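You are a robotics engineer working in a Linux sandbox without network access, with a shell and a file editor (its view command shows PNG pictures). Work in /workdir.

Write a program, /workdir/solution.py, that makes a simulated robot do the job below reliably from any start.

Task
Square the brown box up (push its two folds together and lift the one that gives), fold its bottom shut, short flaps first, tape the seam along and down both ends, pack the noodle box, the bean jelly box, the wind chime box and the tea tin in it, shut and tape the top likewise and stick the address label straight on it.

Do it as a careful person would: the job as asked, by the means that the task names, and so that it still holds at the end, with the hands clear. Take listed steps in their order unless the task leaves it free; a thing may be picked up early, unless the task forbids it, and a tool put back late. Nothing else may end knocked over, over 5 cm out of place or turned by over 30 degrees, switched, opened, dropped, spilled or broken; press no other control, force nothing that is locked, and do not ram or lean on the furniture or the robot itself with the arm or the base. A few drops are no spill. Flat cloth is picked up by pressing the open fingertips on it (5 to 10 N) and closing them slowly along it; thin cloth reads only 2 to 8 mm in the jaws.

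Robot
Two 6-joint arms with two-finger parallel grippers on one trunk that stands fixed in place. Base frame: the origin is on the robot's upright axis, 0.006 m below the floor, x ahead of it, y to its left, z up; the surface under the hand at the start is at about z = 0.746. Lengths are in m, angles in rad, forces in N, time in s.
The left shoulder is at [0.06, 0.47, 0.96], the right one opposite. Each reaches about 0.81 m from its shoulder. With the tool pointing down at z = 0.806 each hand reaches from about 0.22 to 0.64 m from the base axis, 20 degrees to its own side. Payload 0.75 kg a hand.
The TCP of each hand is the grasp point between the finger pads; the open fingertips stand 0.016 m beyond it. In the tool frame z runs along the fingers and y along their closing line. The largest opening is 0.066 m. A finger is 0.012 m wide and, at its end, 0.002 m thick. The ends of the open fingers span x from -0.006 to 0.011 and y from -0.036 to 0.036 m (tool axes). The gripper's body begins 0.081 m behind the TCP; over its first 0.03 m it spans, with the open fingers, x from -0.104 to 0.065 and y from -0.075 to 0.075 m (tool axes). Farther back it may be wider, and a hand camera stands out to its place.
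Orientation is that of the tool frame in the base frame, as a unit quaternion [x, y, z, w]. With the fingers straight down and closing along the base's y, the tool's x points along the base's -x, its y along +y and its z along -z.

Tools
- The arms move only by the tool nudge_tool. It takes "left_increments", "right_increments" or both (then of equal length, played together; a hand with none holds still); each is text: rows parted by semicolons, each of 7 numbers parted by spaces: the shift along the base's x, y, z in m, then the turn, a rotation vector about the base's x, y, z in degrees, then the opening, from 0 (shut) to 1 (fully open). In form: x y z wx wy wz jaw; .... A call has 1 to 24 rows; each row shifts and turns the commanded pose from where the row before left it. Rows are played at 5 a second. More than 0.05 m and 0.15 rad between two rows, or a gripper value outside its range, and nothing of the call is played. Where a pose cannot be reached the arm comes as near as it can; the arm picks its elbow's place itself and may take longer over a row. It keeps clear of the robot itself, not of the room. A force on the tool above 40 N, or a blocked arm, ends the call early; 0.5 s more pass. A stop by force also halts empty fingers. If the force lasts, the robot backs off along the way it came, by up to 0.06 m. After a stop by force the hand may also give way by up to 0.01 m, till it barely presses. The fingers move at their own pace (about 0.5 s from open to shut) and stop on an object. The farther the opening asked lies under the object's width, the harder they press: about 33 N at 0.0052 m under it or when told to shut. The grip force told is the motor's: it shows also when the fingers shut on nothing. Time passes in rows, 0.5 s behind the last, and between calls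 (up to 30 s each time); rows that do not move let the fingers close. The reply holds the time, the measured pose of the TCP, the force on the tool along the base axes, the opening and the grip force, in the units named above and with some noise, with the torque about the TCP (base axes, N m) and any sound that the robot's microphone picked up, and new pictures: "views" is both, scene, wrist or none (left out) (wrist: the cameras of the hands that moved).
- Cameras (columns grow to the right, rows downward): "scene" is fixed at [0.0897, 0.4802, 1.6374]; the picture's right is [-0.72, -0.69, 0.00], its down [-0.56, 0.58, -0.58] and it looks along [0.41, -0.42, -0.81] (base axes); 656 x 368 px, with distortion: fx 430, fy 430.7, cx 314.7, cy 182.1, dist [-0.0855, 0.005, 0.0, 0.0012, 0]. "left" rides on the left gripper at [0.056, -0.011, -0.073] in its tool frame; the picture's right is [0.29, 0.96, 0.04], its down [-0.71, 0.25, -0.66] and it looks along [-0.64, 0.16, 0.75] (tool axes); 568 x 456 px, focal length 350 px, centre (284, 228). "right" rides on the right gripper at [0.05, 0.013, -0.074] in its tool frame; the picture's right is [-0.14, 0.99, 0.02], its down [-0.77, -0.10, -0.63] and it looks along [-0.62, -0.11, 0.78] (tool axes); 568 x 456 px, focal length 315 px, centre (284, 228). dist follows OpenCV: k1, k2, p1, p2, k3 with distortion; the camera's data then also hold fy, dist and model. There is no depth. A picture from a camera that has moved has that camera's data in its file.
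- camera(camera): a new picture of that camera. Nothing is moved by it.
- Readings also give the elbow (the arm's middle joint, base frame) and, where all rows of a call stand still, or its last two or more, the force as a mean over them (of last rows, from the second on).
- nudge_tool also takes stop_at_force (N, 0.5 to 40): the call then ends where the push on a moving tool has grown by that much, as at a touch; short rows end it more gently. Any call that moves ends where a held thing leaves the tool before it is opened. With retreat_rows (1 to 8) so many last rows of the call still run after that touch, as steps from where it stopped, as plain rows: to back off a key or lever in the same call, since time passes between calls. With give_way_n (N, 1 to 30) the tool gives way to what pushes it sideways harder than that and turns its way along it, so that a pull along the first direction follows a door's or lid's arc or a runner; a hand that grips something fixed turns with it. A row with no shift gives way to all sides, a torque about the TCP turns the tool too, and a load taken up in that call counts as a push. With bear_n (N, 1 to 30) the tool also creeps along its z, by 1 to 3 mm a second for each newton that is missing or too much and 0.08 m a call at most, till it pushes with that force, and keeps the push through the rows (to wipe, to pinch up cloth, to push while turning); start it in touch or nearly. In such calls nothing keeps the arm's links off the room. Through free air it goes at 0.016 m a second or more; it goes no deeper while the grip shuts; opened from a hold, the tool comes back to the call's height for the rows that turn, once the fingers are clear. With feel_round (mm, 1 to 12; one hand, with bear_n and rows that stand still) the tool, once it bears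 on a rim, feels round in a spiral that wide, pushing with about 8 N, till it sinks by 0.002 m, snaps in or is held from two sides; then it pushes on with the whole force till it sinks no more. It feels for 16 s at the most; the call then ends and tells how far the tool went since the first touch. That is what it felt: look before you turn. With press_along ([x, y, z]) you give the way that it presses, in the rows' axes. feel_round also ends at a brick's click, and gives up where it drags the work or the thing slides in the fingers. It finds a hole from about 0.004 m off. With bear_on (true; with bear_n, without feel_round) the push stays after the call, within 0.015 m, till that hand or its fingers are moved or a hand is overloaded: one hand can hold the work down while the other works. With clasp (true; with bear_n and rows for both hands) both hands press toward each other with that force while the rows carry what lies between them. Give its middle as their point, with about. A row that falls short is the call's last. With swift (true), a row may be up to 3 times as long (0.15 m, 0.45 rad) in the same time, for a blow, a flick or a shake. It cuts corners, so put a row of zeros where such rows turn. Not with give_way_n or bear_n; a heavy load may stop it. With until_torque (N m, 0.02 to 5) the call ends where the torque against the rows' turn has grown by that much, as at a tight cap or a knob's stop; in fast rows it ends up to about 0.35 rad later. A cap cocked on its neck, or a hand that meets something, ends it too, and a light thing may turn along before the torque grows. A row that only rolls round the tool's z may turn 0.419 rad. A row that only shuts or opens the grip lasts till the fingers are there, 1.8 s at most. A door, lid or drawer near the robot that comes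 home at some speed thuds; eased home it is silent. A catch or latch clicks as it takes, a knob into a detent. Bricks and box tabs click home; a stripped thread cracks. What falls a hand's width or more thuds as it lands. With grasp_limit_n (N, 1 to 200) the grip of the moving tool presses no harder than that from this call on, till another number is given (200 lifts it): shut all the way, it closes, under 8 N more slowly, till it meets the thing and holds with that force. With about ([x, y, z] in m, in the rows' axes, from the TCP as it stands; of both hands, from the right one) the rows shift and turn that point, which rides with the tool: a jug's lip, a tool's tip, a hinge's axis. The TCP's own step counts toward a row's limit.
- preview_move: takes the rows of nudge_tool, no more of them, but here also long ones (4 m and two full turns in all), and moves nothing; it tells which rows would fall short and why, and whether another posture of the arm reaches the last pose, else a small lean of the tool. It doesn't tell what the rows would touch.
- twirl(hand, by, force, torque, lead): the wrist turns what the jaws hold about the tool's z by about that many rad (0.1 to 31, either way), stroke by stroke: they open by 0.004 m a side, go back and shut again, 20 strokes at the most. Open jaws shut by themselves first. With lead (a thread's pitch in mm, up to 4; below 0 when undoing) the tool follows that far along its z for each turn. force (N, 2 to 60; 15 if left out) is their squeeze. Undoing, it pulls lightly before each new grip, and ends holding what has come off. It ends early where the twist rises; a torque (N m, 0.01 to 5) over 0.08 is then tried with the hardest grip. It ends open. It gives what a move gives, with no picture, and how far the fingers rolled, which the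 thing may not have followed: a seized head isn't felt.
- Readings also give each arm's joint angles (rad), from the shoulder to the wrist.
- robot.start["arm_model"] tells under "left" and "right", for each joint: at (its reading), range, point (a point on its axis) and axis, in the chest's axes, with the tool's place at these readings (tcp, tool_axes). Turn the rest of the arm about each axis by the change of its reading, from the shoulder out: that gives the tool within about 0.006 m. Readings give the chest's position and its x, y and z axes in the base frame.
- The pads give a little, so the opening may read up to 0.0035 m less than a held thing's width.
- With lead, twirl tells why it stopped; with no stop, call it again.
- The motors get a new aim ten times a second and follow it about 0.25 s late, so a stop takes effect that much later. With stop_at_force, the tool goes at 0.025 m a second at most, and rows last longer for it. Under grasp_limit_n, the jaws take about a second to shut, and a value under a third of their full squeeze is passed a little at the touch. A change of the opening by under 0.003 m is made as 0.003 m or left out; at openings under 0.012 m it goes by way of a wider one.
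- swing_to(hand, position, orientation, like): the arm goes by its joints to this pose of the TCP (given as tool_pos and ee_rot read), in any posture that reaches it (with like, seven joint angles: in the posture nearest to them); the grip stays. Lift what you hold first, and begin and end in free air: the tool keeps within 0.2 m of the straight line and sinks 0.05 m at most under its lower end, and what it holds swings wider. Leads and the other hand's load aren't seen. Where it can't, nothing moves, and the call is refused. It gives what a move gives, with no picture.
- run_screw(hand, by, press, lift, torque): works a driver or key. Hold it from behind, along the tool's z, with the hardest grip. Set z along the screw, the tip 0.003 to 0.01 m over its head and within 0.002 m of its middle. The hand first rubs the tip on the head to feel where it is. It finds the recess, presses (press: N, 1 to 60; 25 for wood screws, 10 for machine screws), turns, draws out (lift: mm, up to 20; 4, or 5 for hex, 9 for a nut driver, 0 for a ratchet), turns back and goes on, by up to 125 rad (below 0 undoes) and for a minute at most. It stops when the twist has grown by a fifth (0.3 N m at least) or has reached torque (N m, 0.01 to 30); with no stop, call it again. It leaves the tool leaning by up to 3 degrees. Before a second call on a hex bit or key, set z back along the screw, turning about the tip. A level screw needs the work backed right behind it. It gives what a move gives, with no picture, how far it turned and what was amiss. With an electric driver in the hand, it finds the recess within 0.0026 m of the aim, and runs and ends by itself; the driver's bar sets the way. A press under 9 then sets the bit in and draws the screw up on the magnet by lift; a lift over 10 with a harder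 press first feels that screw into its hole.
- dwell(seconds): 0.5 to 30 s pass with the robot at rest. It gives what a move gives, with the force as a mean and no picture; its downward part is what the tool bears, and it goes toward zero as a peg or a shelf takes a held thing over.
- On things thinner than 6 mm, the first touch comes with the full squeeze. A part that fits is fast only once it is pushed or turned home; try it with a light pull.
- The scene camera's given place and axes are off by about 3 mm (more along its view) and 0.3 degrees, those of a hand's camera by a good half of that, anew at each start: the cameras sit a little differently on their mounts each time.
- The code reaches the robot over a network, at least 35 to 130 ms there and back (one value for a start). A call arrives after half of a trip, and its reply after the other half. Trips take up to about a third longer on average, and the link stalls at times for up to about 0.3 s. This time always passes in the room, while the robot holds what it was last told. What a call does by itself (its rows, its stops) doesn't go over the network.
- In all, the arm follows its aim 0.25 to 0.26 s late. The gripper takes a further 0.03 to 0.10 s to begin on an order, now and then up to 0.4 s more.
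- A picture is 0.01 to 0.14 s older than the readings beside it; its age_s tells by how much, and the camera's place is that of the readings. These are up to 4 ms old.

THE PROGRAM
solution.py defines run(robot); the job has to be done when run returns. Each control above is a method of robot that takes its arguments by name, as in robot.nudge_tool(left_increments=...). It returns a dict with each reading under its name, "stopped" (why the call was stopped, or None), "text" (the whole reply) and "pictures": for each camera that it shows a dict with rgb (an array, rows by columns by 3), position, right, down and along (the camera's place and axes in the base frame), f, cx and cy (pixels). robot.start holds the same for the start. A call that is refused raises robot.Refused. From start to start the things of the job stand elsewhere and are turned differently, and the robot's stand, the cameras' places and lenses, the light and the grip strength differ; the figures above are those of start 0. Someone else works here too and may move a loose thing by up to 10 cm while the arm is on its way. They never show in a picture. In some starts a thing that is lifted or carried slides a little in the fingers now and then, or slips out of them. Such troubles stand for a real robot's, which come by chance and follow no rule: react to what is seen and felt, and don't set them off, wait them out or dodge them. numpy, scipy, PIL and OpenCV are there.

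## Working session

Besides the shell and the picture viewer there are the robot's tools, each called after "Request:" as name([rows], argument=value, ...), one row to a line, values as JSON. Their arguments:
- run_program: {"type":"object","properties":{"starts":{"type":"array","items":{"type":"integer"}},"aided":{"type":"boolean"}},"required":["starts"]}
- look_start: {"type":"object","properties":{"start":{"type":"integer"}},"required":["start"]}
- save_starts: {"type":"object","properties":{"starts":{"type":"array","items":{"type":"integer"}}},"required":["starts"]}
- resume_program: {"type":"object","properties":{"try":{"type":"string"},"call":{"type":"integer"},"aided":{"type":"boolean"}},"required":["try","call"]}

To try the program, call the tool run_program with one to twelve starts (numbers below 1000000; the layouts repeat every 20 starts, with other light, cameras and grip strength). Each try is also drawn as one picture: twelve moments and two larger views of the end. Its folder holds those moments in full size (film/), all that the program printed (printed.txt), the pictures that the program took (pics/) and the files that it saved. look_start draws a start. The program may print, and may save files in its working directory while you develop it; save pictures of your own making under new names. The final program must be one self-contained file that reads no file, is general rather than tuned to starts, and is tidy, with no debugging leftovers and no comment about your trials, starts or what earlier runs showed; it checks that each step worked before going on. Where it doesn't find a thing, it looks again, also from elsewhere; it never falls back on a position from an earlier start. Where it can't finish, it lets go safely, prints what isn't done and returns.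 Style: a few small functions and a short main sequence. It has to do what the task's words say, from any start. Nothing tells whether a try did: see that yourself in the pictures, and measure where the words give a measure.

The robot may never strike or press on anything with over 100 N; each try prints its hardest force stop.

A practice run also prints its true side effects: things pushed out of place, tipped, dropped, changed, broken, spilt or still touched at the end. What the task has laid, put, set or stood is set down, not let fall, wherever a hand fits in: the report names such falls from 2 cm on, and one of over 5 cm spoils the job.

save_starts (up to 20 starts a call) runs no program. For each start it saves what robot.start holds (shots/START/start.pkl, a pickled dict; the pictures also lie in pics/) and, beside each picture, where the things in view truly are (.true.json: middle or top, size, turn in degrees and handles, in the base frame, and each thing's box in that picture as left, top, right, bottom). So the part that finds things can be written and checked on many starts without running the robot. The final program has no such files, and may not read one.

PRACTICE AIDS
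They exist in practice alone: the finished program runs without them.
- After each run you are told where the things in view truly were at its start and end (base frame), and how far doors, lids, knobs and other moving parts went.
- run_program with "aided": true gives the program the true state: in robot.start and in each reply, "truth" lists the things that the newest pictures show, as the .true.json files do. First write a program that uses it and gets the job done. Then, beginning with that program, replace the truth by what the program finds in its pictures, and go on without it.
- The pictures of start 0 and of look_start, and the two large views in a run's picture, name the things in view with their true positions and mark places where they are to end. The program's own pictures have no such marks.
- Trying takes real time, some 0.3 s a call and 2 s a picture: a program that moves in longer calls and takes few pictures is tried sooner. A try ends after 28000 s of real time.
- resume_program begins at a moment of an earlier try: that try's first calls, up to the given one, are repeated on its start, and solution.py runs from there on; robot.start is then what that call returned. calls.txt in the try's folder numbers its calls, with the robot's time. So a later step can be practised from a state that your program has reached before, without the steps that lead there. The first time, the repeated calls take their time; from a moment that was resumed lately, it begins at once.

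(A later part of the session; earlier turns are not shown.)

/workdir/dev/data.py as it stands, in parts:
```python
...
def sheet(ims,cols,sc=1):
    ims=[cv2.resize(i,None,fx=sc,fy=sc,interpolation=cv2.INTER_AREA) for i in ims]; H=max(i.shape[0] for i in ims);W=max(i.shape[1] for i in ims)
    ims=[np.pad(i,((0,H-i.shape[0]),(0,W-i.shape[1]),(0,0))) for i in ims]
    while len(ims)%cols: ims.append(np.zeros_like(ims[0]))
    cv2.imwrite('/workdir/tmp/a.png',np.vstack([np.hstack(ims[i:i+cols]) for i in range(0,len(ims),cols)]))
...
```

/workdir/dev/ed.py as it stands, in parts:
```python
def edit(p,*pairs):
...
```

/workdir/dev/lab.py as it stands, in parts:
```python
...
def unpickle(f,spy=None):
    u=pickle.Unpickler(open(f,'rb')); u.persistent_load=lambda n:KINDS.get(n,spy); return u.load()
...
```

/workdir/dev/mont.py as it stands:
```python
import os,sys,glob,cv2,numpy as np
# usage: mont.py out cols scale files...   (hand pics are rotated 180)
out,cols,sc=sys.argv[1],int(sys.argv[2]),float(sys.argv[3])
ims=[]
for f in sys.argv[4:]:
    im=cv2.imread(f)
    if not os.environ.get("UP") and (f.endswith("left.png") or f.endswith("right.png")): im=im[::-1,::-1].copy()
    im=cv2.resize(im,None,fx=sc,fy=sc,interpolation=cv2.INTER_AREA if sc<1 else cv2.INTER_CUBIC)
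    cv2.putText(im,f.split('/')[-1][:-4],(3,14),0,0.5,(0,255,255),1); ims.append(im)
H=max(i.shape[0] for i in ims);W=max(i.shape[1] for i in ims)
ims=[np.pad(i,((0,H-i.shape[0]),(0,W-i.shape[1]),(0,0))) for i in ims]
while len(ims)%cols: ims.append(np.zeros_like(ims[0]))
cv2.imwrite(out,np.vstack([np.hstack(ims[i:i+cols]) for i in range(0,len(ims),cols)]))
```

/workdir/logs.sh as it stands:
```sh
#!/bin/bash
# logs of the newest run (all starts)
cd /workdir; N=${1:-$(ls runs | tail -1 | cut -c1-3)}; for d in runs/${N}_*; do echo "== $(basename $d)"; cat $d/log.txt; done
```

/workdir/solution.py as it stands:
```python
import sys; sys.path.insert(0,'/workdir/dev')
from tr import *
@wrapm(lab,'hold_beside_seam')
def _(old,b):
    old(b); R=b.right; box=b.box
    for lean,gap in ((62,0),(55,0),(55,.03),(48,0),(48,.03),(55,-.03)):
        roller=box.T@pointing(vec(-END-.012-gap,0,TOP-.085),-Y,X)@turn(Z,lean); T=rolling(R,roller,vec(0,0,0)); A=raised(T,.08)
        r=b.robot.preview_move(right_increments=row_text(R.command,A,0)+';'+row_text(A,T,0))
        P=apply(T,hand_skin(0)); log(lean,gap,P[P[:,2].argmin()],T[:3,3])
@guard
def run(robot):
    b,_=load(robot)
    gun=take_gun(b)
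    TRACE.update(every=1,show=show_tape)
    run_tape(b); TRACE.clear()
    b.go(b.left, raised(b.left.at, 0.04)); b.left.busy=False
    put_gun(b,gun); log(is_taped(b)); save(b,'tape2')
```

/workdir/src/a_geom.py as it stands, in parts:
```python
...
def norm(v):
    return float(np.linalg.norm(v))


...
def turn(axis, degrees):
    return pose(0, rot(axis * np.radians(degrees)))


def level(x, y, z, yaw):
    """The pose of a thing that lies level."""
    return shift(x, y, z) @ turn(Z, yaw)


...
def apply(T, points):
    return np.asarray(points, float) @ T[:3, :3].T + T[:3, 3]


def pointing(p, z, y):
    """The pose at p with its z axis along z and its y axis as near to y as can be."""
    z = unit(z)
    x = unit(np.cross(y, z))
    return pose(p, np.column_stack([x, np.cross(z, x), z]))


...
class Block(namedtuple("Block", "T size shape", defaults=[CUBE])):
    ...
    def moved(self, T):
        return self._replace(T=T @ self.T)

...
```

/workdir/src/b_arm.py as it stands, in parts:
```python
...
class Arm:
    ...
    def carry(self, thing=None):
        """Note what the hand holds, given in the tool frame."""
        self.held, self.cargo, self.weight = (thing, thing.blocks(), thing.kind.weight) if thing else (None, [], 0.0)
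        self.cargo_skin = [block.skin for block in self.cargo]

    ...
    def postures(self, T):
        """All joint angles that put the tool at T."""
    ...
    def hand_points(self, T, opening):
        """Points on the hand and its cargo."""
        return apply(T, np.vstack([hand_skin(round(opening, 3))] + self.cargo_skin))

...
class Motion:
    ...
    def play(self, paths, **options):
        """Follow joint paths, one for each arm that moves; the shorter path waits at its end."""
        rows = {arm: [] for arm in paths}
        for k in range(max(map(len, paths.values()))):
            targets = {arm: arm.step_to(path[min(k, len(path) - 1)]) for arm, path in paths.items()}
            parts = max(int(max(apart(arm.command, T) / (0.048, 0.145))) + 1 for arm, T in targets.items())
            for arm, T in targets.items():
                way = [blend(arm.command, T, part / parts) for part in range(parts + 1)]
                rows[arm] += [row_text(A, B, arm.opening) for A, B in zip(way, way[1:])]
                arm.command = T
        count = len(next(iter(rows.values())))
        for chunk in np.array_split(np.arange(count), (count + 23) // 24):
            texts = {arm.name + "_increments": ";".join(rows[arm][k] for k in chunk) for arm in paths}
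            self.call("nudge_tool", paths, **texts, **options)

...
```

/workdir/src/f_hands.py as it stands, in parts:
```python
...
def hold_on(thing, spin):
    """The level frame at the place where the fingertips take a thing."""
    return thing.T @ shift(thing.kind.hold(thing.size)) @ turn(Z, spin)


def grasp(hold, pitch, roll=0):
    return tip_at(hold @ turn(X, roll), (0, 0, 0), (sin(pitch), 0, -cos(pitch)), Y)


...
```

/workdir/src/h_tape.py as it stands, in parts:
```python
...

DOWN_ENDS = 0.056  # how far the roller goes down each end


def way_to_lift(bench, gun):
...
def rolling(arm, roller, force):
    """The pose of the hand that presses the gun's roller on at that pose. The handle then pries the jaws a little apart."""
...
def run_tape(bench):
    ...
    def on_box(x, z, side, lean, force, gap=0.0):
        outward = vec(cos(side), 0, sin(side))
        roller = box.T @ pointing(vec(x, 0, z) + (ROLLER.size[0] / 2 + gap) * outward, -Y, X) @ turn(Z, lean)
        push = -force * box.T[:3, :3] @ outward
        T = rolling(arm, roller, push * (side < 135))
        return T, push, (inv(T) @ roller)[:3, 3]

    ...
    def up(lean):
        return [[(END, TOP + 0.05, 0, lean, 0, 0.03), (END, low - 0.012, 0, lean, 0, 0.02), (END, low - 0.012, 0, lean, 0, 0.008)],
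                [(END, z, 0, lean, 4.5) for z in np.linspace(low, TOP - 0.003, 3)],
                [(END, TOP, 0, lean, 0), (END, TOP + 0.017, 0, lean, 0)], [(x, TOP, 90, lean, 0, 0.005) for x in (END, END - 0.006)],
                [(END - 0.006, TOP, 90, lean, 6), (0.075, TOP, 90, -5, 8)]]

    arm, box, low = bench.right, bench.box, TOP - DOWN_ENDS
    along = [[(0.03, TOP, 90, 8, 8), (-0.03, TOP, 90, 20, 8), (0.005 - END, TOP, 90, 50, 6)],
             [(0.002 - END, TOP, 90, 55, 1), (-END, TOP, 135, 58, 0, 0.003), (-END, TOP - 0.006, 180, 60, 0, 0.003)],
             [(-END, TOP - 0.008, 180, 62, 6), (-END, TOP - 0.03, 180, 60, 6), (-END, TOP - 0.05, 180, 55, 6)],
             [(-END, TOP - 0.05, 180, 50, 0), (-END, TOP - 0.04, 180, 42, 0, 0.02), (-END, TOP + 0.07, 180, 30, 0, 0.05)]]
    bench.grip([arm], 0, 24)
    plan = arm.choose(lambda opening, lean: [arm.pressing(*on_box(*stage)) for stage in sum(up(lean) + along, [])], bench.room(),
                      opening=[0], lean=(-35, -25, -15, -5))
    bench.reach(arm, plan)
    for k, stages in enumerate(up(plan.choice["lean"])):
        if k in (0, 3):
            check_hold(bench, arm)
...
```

Request:
resume_program(try="100_start19", call=694, aided=true)

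```text
start 19: the program ran to its end; ended at 1183 s after 105 calls; force stops 0; side effects: gift box front top is still touched; gift gun is still touched; picture: runs/103_start19/film.png
truly, at the start (base frame, m): brown box middle [0.409, 0.058, 0.737], turned -84.0 degrees; noodle box middle [0.474, 0.418, 0.751], turned 100.0 degrees; brown box inside top [0.365, 0.054, 0.819], turned -84.0 degrees; bean jelly box middle [0.222, 0.46, 0.75], turned -173.0 degrees; wind chime box middle [0.298, 0.264, 0.762], turned -18.0 degrees; tea tin middle [0.319, -0.286, 0.77], turned -88.0 degrees; address label middle [0.536, 0.302, 0.81], turned -84.0 degrees; brown box back bottom flap middle [0.334, -0.11, 0.746], turned to 0.0 degrees (shut 90.0, open 0.0); brown box front bottom flap middle [0.318, 0.049, 0.737], turned to 0.0 degrees (shut 90.0, open 0.0); brown box back wall middle [0.425, -0.101, 0.746], turned to 178.0 degrees (shut 90.0, open 0.0); brown box left bottom flap middle [0.319, 0.085, 0.744], turned to 0.0 degrees (shut 90.0, open 0.0); brown box left wall middle [0.406, 0.093, 0.744], turned to 2.0 degrees (shut 90.0, open 0.0); brown box back top flap middle [0.516, -0.092, 0.746], turned to 0.0 degrees (shut 90.0, open 0.0); brown box front top flap middle [0.5, 0.067, 0.737], turned to 0.0 degrees (shut 90.0, open 0.0); brown box left top flap middle [0.493, 0.102, 0.744], turned to 0.0 degrees (shut 90.0, open 0.0); label feeder middle [0.562, 0.304, 0.773], turned -84.0 degrees
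truly, at the end (base frame, m): address label middle [0.536, 0.302, 0.81], turned -84.0 degrees; brown box front top flap middle [0.465, 0.0, 0.838], turned to 90.2 degrees (shut 90.0, open 0.0); red tape gun middle [0.268, 0.098, 0.894], turned -40.0 degrees; brown box left top flap middle [0.376, 0.01, 0.834], turned to 90.0 degrees (shut 90.0, open 0.0); brown box back top flap middle [0.413, -0.064, 0.838], turned to 90.2 degrees (shut 90.0, open 0.0); brown box right top flap middle [0.503, -0.074, 0.834], turned to 90.0 degrees (shut 90.0, open 0.0); brown box right wall middle [0.535, -0.099, 0.787], turned to 92.1 degrees (shut 90.0, open 0.0); brown box back wall middle [0.39, -0.097, 0.787], turned to 87.9 degrees (shut 90.0, open 0.0); label feeder middle [0.562, 0.304, 0.773], turned -84.0 degrees; box leaflet middle [0.802, -0.014, 0.868], turned -84.0 degrees
truly, parts that move: brown box back bottom flap turns from 90 (shut) to 0 (open) degrees: 0 at the start, 0 to 0 on the way, 0 at the end; brown box front bottom flap turns from 90 (shut) to 0 (open) degrees: 0 at the start, 0 to 0 on the way, 0 at the end; brown box back wall turns from 90 (shut) to 0 (open) degrees: 178 at the start, 87.9 to 178 on the way, 87.9 at the end; brown box left bottom flap turns from 90 (shut) to 0 (open) degrees: 0 at the start, 0 to 0 on the way, 0 at the end; brown box left wall turns from 90 (shut) to 0 (open) degrees: 2 at the start, 2 to 92.1 on the way, 92.1 at the end; brown box back top flap turns from 90 (shut) to 0 (open) degrees: 0 at the start, 0 to 90.3 on the way, 90.2 at the end; brown box front top flap turns from 90 (shut) to 0 (open) degrees: 0 at the start, 0 to 90.3 on the way, 90.2 at the end; brown box left top flap turns from 90 (shut) to 0 (open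) degrees: 0 at the start, 0 to 90 on the way, 90 at the end
```

```bash
cd /workdir; ./logs.sh | tail -n +6 | sed 's/nudge_tool//; s/right hand would fall short//' | cut -c1-150;  d=$(ls -d runs/* | tail -1); python3 dev/mont.py tmp/a.png 2 1 $(ls $d/pics/*.png | tail -2)
```

```text
  plan right 0.07 open=0 lean=-15 
  hold [70, 67, 15, 64] [ 1.3 -0.7  1.   0.3  1.6  0.3] err [ 6. -7.  2.] handle [-94. -16.  -1.]
   1/3 #721 rol [156.  -1.  53.] tw -1 dr 0 w 21.8 tq 0.08 box [-5.  7. -3.] -36
   2/3 #724 rol [147.  -2. -66.] tw -0 dr 1 w 21.8 tq -0.03 box [-5.  7. -3.] -36
   3/3 #727 rol [135.   0. -63.] tw -1 dr 0 w 21.8 tq -0.06 box [-5.  7. -3.] -36
  # 728  ['heard: rip']
   1/3 #730 rol [133.  -0. -57.] tw 15 dr 0 w 25.8 tq -0.96 box [-5.  7. -3.] -36
  # 731  ['heard: snap, rip']
   2/3 #733 rol [133.  -2. -34.] tw 15 dr 0 w 26.2 tq -0.95 box [-5.  7. -3.] -36
  # 734  ['heard: rip']
   3/3 #736 rol [131.  -2.  -9.] tw 16 dr 0 w 26.4 tq -0.91 box [-5.  7. -3.] -36
   1/2 #739 rol [131.  -3.  -7.] tw 1 dr -0 w 21.9 tq -0.11 box [-5.  7. -3.] -36
   2/2 #742 rol [128.  -2.  13.] tw -0 dr 0 w 21.8 tq 0.03 box [-5.  7. -3.] -36
  hold [64, 58, 9, 38] [-6.1  0.2  2.2  0.3  1.7  0.6] err [ 4. -9. -0.] handle [-93. -17.   5.]
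   1/2 #747 rol [115.   1.  20.] tw -0 dr -3 w 21.8 tq -0.05 box [-5.  7. -3.] -36
   2/2 #750 rol [110.   2.  19.] tw 0 dr -3 w 21.8 tq -0.06 box [-5.  7. -3.] -36
  # 751  ['heard: rip']
   1/2 #753 rol [112.  -0.   9.] tw -1 dr -3 w 21.8 tq 0.13 box [-5.  7. -3.] -36
  # 754  ['heard: rip']
   2/2 #756 rol [75. -2. 10.] tw -1 dr -3 w 21.8 tq 0.12 box [-5.  7. -3.] -36
   1/1 #759 rol [77. -1.  9.] tw -0 dr -4 w 21.8 tq 0.12 box [-5.  7. -3.] -36
   1/1 #763 rol [75. -1. 10.] tw -1 dr -3 w 21.8 tq 0.12 box [-5.  7. -3.] -36
  > hold [ 0.001 -0.    -0.001]
  # 764 preview_move [": row 2 (row 2: the arm would meet the robot's body; short by 0.035 m and 0.0 rad; no clear posture reaches the last pose from 
62 0 [0.14  0.056 0.799] [0.207 0.126 0.875]
  # 765 preview_move [": row 2 (row 2: the arm would meet the robot's body; short by 0.016 m and 0.0 rad; no clear posture reaches the last pose from 
55 0 [0.144 0.052 0.818] [0.219 0.117 0.892]
  # 766 preview_move [": row 2 (row 2: the arm would meet the robot's body; short by 0.016 m and 0.0 rad; no clear posture reaches the last pose from 
55 0.03 [0.12  0.07  0.818] [0.195 0.135 0.892]
  # 767 preview_move ['every row is in reach']
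48 0 [0.151 0.047 0.836] [0.233 0.107 0.907]
  # 768 preview_move ['every row is in reach']
48 0.03 [0.127 0.065 0.836] [0.209 0.125 0.907]
  # 769 preview_move [": row 2 (row 2: the arm would meet the robot's body; short by 0.016 m and 0.0 rad; no clear posture reaches the last pose from 
55 -0.03 [0.168 0.034 0.818] [0.243 0.099 0.892]
  # 771  ['heard: rip, rip']
   1/3 #773 rol [29. -2. 10.] tw -0 dr -3 w 21.8 tq 0.06 box [-5.  7. -3.] -36
  # 774  ['heard: rip, rip, rip']
   2/3 #776 rol [-35.  -3.  10.] tw -1 dr -4 w 21.8 tq -0.11 box [-5.  7. -3.] -36
  # 777  ['heard: rip, rip']
  # 778  ['heard: rip, rip']
   3/3 #780 rol [-114.   -0.   10.] tw 0 dr -3 w 21.8 tq -0.37 box [-5.  7. -3.] -36
   1/3 #783 rol [-120.   -2.    8.] tw -1 dr -3 w 21.8 tq 0.25 box [-5.  7. -3.] -36
   2/3 #786 rol [-133.   -1.    9.] tw -1 dr -3 w 21.8 tq 0.25 box [-5.  7. -3.] -36
   3/3 #789 rol [-135.   -1.   -5.] tw -0 dr -3 w 21.8 tq 0.38 box [-5.  7. -3.] -36
  # 790  ['heard: rip']
   1/3 #792 rol [-130.    2.  -10.] tw -4 dr -2 w 22.4 tq 0.78 box [-5.  7. -3.] -36
   2/3 #795 rol [-130.    5.  -11.] tw -3 dr -0 w 22.1 tq 0.22 box [-5.  7. -3.] -36
   3/3 #798 rol [-130.    9.  -10.] tw 1 dr -0 w 21.8 tq -0.32 box [-5.  7. -3.] -36
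  # 799  ["right hand out of reach, approached as far as the arm can: row 6 (row 6: the arm would meet the robot's body; short by 0.005 m and 0.0 rad)
  ! 799 a move was cut short: out of reach
FAIL OutOfReach('a move was cut short: out of reach') run_tape:116>roll:87>go:329>move:326>play:314>call:288
```

View /workdir/tmp/a.png

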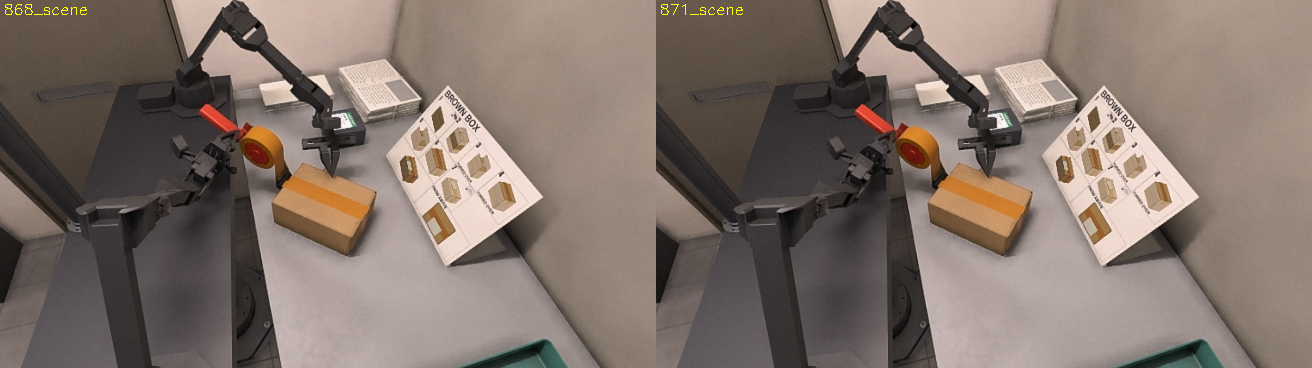

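```bash
cd /workdir; cat > tmp/t.py <<'EOF'
import sys,glob; sys.path.insert(0,'/workdir/dev'); from data import *
F=sorted(glob.glob('/workdir/runs/103_start19/pics/*scene.png'))
ims=[cv2.resize(cv2.imread(f)[135:215,235:315],None,fx=4.5,fy=4.5,interpolation=cv2.INTER_CUBIC) for f in F[-4::1]]
G=sorted(glob.glob('/workdir/runs/103_start19/pics/*right.png')); print(G[:8]); 
sheet(ims,4); a=cv2.imread('/workdir/tmp/a.png'); b=np.hstack([cv2.imread(g) for g in G[:3]]); b=cv2.resize(b,(a.shape[1],int(len(b)*a.shape[1]/b.shape[1]))); cv2.imwrite('/workdir/tmp/a.png',np.vstack([a,b]))
EOF
python3 tmp/t.py
```

```text
['/workdir/runs/103_start19/pics/770_right.png', '/workdir/runs/103_start19/pics/773_right.png', '/workdir/runs/103_start19/pics/779_right.png', '/workdir/runs/103_start19/pics/787_right.png', '/workdir/runs/103_start19/pics/791_right.png', '/workdir/runs/103_start19/pics/817_right.png']
```

View /workdir/tmp/a.png

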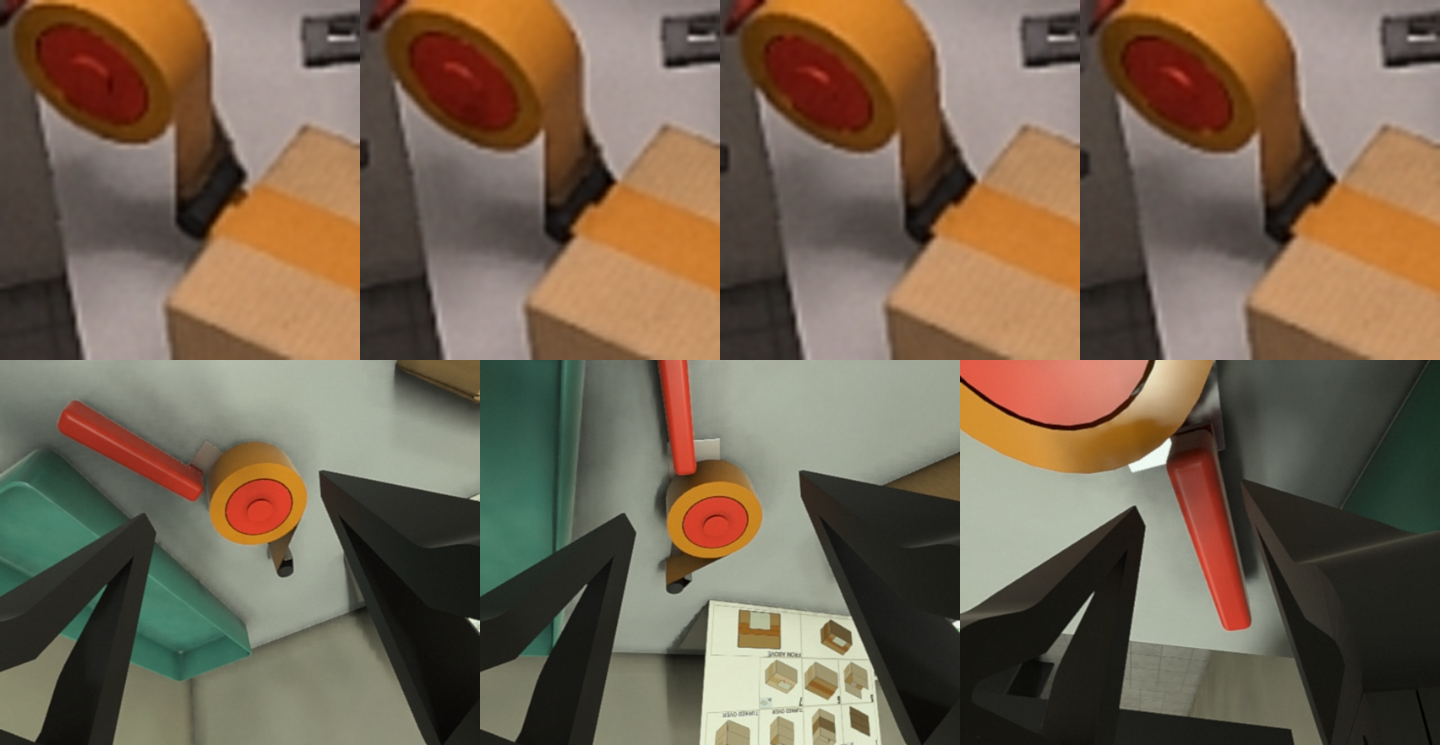

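```bash
cd /workdir; cat > tmp/e.py <<'EOF'
import sys; sys.path.insert(0,'dev'); from ed import edit
edit('h','''+ gap) * outward, -Y, X) @ turn(Z, lean)''','''+ gap) * outward, -Y - CANT * cos(side) * X, X) @ turn(Z, lean)''',
'''each end
''','''each end
CANT = 0.06  # of the roller on the ends, which keeps the gun's side plate off the card
''',
'(-END, TOP - 0.006, 180, 60, 0, 0.003)','(-END, TOP - 0.011, 180, 60, 0, 0.003)','(-END, TOP - 0.008, 180, 62, 6)','(-END, TOP - 0.012, 180, 60, 6)','(-END, TOP - 0.03, 180, 60, 6)','(-END, TOP - 0.03, 180, 58, 6)')
edit('/workdir/solution.py',('@wrapm','@guard'),'')
EOF
python3 tmp/e.py
```

```text
(no output)
```

Request:
resume_program(try="100_start19", call=694, aided=true)

```text
start 19: the program ran to its end; ended at 1254 s after 140 calls; force stops 0; side effects: none; picture: runs/104_start19/film.png
truly, at the start (base frame, m): brown box middle [0.409, 0.058, 0.737], turned -84.0 degrees; noodle box middle [0.474, 0.418, 0.751], turned 100.0 degrees; brown box inside top [0.365, 0.054, 0.819], turned -84.0 degrees; bean jelly box middle [0.222, 0.46, 0.75], turned -173.0 degrees; wind chime box middle [0.298, 0.264, 0.762], turned -18.0 degrees; tea tin middle [0.319, -0.286, 0.77], turned -88.0 degrees; address label middle [0.536, 0.302, 0.81], turned -84.0 degrees; brown box back bottom flap middle [0.334, -0.11, 0.746], turned to 0.0 degrees (shut 90.0, open 0.0); brown box front bottom flap middle [0.318, 0.049, 0.737], turned to 0.0 degrees (shut 90.0, open 0.0); brown box back wall middle [0.425, -0.101, 0.746], turned to 178.0 degrees (shut 90.0, open 0.0); brown box left bottom flap middle [0.319, 0.085, 0.744], turned to 0.0 degrees (shut 90.0, open 0.0); brown box left wall middle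 [0.406, 0.093, 0.744], turned to 2.0 degrees (shut 90.0, open 0.0); brown box back top flap middle [0.516, -0.092, 0.746], turned to 0.0 degrees (shut 90.0, open 0.0); brown box front top flap middle [0.5, 0.067, 0.737], turned to 0.0 degrees (shut 90.0, open 0.0); brown box left top flap middle [0.493, 0.102, 0.744], turned to 0.0 degrees (shut 90.0, open 0.0); label feeder middle [0.562, 0.304, 0.773], turned -84.0 degrees
truly, at the end (base frame, m): brown box middle [0.482, 0.038, 0.787], turned -36.0 degrees; address label middle [0.536, 0.302, 0.81], turned -84.0 degrees; brown box right top flap middle [0.494, -0.07, 0.834], turned to 89.9 degrees (shut 90.0, open 0.0); brown box left top flap middle [0.369, 0.018, 0.834], turned to 89.9 degrees (shut 90.0, open 0.0); brown box back top flap middle [0.405, -0.057, 0.838], turned to 90.2 degrees (shut 90.0, open 0.0); brown box left wall middle [0.337, 0.043, 0.787], turned to 92.1 degrees (shut 90.0, open 0.0); brown box right wall middle [0.526, -0.095, 0.787], turned to 92.1 degrees (shut 90.0, open 0.0); red tape gun middle [0.514, -0.356, 0.764], turned 30.0 degrees; brown box back wall middle [0.381, -0.09, 0.787], turned to 87.9 degrees (shut 90.0, open 0.0); brown box front top flap middle [0.458, 0.005, 0.838], turned to 90.2 degrees (shut 90.0, open 0.0); box leaflet middle [0.802, -0.014, 0.868], turned -84.0 degrees; recycling crate middle [0.636, -0.563, 0.769], turned -84.0 degrees; label feeder middle [0.562, 0.304, 0.773], turned -84.0 degrees
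truly, parts that move: brown box back bottom flap turns from 90 (shut) to 0 (open) degrees: 0 at the start, 0 to 0 on the way, 0 at the end; brown box front bottom flap turns from 90 (shut) to 0 (open) degrees: 0 at the start, 0 to 0 on the way, 0 at the end; brown box back wall turns from 90 (shut) to 0 (open) degrees: 178 at the start, 87.9 to 178 on the way, 87.9 at the end; brown box left bottom flap turns from 90 (shut) to 0 (open) degrees: 0 at the start, 0 to 0 on the way, 0 at the end; brown box left wall turns from 90 (shut) to 0 (open) degrees: 2 at the start, 2 to 92.1 on the way, 92.1 at the end; brown box back top flap turns from 90 (shut) to 0 (open) degrees: 0 at the start, 0 to 90.3 on the way, 90.2 at the end; brown box front top flap turns from 90 (shut) to 0 (open) degrees: 0 at the start, 0 to 90.3 on the way, 90.2 at the end; brown box left top flap turns from 90 (shut) to 0 (open) degrees: 0 at the start, 0 to 90 on the way, 89.9 at the end
```

```bash
cd /workdir; ./logs.sh | tail -n +9 | sed 's/nudge_tool//; s/right hand would fall short//' | cut -c1-150;  d=$(ls -d runs/* | tail -1); python3 dev/mont.py tmp/a.png 2 1 $(ls $d/pics/*.png | tail -2)
```

```text
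   2/3 #724 rol [148.   1. -65.] tw -1 dr 1 w 21.8 tq -0.03 box [-5.  7. -3.] -36
   3/3 #727 rol [137.  -0. -63.] tw -1 dr 1 w 21.8 tq -0.04 box [-5.  7. -3.] -36
  # 728  ['heard: rip']
   1/3 #730 rol [132.  -1. -56.] tw 13 dr 1 w 25.2 tq -0.96 box [-5.  7. -3.] -36
  # 731  ['heard: snap, rip']
   2/3 #733 rol [132.   0. -35.] tw 14 dr 1 w 25.5 tq -0.88 box [-5.  7. -3.] -36
  # 734  ['heard: rip']
   3/3 #736 rol [130.   0. -10.] tw 14 dr 0 w 25.7 tq -0.84 box [-5.  7. -3.] -36
   1/2 #739 rol [132.  -0.  -7.] tw 2 dr 1 w 22.3 tq -0.12 box [-5.  7. -3.] -36
   2/2 #742 rol [132.  -2.   9.] tw 2 dr 1 w 22.3 tq 0.02 box [-5.  7. -3.] -36
  hold [51, 52, 17, 34] [-2.5  0.2  2.3  0.1  6.6  0.9] err [ 5. -9. -1.] handle [-94. -18.   6.]
   1/2 #747 rol [118.   1.  18.] tw 0 dr -4 w 22.3 tq -0.10 box [-5.  7. -3.] -36
   2/2 #750 rol [111.   1.  14.] tw 0 dr -4 w 22.3 tq -0.13 box [-5.  7. -3.] -36
  # 751  ['heard: rip']
   1/2 #753 rol [114.   0.   9.] tw -3 dr -3 w 21.9 tq 0.62 box [-5.  7. -3.] -36
  # 754  ['heard: rip, rip']
   2/2 #756 rol [65. -1. 10.] tw -4 dr -4 w 21.9 tq 0.12 box [-5.  7. -3.] -36
   1/1 #759 rol [65. -1. 10.] tw -4 dr -4 w 21.9 tq 0.11 box [-5.  7. -3.] -36
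   1/1 #763 rol [62. -1. 11.] tw -5 dr -4 w 21.9 tq 0.13 box [-5.  7. -3.] -36
  > hold [ 0.002 -0.001 -0.   ]
   1/3 #767 rol [17. -3. 10.] tw -4 dr -4 w 21.9 tq 0.03 box [-5.  7. -3.] -36
  # 768  ['heard: snap, rip, rip, rip']
   2/3 #770 rol [-47.  -3.  10.] tw -4 dr -4 w 21.9 tq 0.12 box [-5.  7. -3.] -36
  # 771  ['heard: rip']
  # 772  ['heard: rip, rip']
   3/3 #774 rol [-131.   -6.   -4.] tw -2 dr -1 w 21.8 tq 0.28 box [-5.  7. -3.] -36
   1/3 #777 rol [-125.   -4.    3.] tw -3 dr -2 w 21.8 tq 0.34 box [-5.  7. -3.] -36
   2/3 #780 rol [-136.   -4.    5.] tw -2 dr -2 w 21.8 tq 0.42 box [-5.  7. -3.] -36
   3/3 #783 rol [-142.   -3.  -18.] tw -3 dr -2 w 21.8 tq 0.27 box [-5.  7. -3.] -36
  # 784  ['heard: rip']
   1/3 #786 rol [-134.   -1.  -26.] tw -7 dr -1 w 22.6 tq 0.67 box [-5.  7. -3.] -36
   2/3 #789 rol [-133.   -1.  -41.] tw -7 dr -1 w 22.8 tq 0.65 box [-5.  7. -3.] -36
   3/3 #792 rol [-134.   -1.  -60.] tw -8 dr -1 w 22.8 tq 0.63 box [-5.  7. -3.] -36
  # 793  ['heard: snap, rip']
   1/1 #795 rol [-134.   -1.  -71.] tw -9 dr -1 w 23.1 tq 0.54 box [-5.  7. -3.] -36
   1/3 #798 rol [-154.   -4.  -64.] tw -9 dr -1 w 23.1 tq 0.20 box [-5.  7. -3.] -36
   2/3 #801 rol [-175.   -5.  -49.] tw -8 dr -1 w 23.1 tq 0.10 box [-5.  7. -3.] -36
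  # 802  ['heard: snap']
   3/3 #804 rol [-206.   -4.   62.] tw -8 dr -1 w 23.1 tq 0.11 box [-5.  7. -3.] -36
  # 808  ['right hand out of reach, approached as far as the arm can: row 6 (row 6: joint 6 at its end (1 is at the shoulder); short by 0.012 m and 0.
  ! 808 a move was cut short: out of reach
  box [86] moved [ 1. -0.] 0 c=87 [90 90 90 90] err [ 6. -7.  3.] -0.6 c=92 b[90 90 90 90] t[90 90 90 90]
  > [1.5 1.5 1.5 1.4 1.5 1.5 1.4 1.5]
  > [0.9 0.9 0.9 0.9 0.9 0.9 0.9 0.9]
  > [ 2.4  2.4  2.4  2.4  2.4  2.4  2.4  2.4  2.4  2.4  2.4  2.4  2.4  1.4  1.   1.   1.3  2.5  2.5  2.5  2.5 11.8]
False
CKPT tape2 104_start19 834 t=1254
```

View /workdir/tmp/a.png

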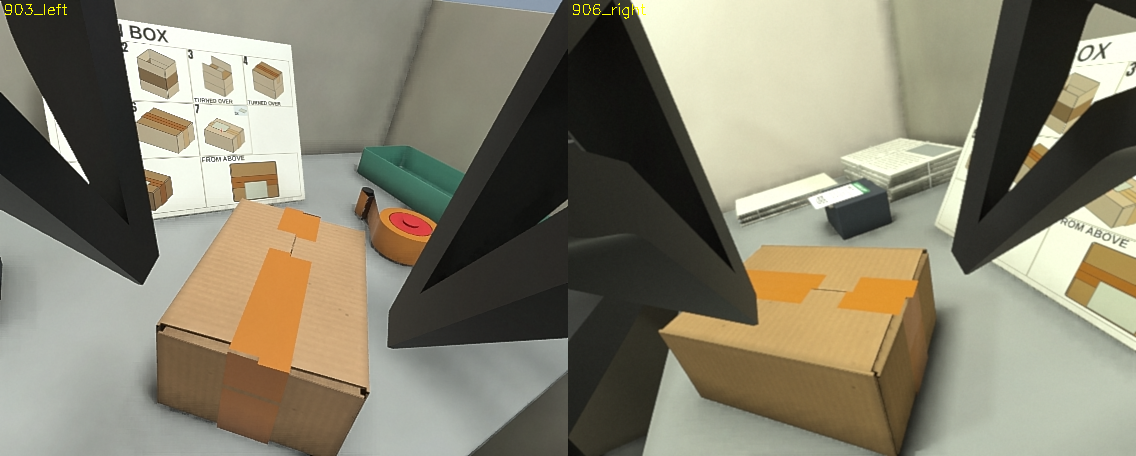

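```bash
cd /workdir; cat > tmp/t.py <<'EOF'
import sys; sys.path.insert(0,'/workdir/dev'); import lab; from lab import *
b,_=unpickle(f'/workdir/tmp/dry/19_top.pkl'); L,R=b.arms; g=b.things[GUN]; R.squeeze=22
R.carry(g.moved(inv(grasp(hold_on(g,180),0))))
for x,y,up,yaw in ((.44,-.025,0,-37),(.44,-.025,.077,-37),(.46,-.025,.077,-37),(.44,-.025,0,-45),(.44,-.025,.077,-45),(.44,-.06,.077,-45)):
    B=level(x,y,.789+up,yaw); s=''
    for X0,z,lean in ((END+.012,-.003,-15),(END+.012,-.003,-30),(END+.012,-.003,-45),(END+.012,-.068,-45),(-END-.012,-.012,60),(-END-.05,.07,30)):
        T=rolling(R,B@pointing(vec(X0,0,TOP+z),-Y,X)@turn(Z,lean),vec(0,0,0)); P=R.hand_points(T,0); Q=R.postures(T)
        q=min(Q,key=lambda q:abs(q[3]+1.2)) if Q else np.zeros(6)
        s+=f" | {lean} d{norm(apply(T,-HAND*Z)-R.shoulder):.3f} q5 {q[4]:.2f} x{P[:,0].max():.2f}"
    print(x,y,up,yaw,s)
EOF
python3 tmp/t.py; grep -h "  hold" runs/09[13]_start19/log.txt
```

```text
0.44 -0.025 0 -37  | -15 d0.451 q5 -0.84 x0.67 | -30 d0.472 q5 -0.88 x0.70 | -45 d0.492 q5 -0.93 x0.75 | -45 d0.498 q5 -0.99 x0.75 | 60 d0.442 q5 0.93 x0.37 | 30 d0.441 q5 0.66 x0.36
0.44 -0.025 0.077 -37  | -15 d0.465 q5 -0.71 x0.67 | -30 d0.481 q5 -0.78 x0.70 | -45 d0.495 q5 -0.83 x0.75 | -45 d0.491 q5 -0.91 x0.75 | 60 d0.447 q5 0.79 x0.37 | 30 d0.468 q5 0.53 x0.36
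0.46 -0.025 0.077 -37  | -15 d0.483 q5 -0.70 x0.69 | -30 d0.500 q5 -0.76 x0.72 | -45 d0.514 q5 -0.82 x0.77 | -45 d0.511 q5 -0.88 x0.77 | 60 d0.449 q5 0.76 x0.39 | 30 d0.472 q5 0.49 x0.38
0.44 -0.025 0 -45  | -15 d0.412 q5 -0.82 x0.65 | -30 d0.427 q5 -0.88 x0.67 | -45 d0.443 q5 -0.94 x0.71 | -45 d0.450 q5 -1.04 x0.71 | 60 d0.490 q5 0.92 x0.38 | 30 d0.482 q5 0.73 x0.38
0.44 -0.025 0.077 -45  | -15 d0.427 q5 -0.65 x0.65 | -30 d0.437 q5 -0.73 x0.67 | -45 d0.446 q5 -0.81 x0.71 | -45 d0.443 q5 -0.92 x0.71 | 60 d0.494 q5 0.83 x0.38 | 30 d0.507 q5 0.65 x0.38
0.44 -0.06 0.077 -45  | -15 d0.416 q5 -0.71 x0.65 | -30 d0.429 q5 -0.79 x0.67 | -45 d0.440 q5 -0.86 x0.71 | -45 d0.436 q5 -0.97 x0.71 | 60 d0.459 q5 0.87 x0.38 | 30 d0.475 q5 0.66 x0.38
  hold [61, 65, 23, 63] [ 0.4 -0.3  1.4  0.1  2.3  0.7] err [ 6. -7.  3.] handle [-94. -15.  -1.]
  hold [52, 49, 33, 38] [-6.7 -1.2  2.2  0.5  0.8  0.6] err [ 5. -8.  1.] handle [-94. -17.   4.]
```

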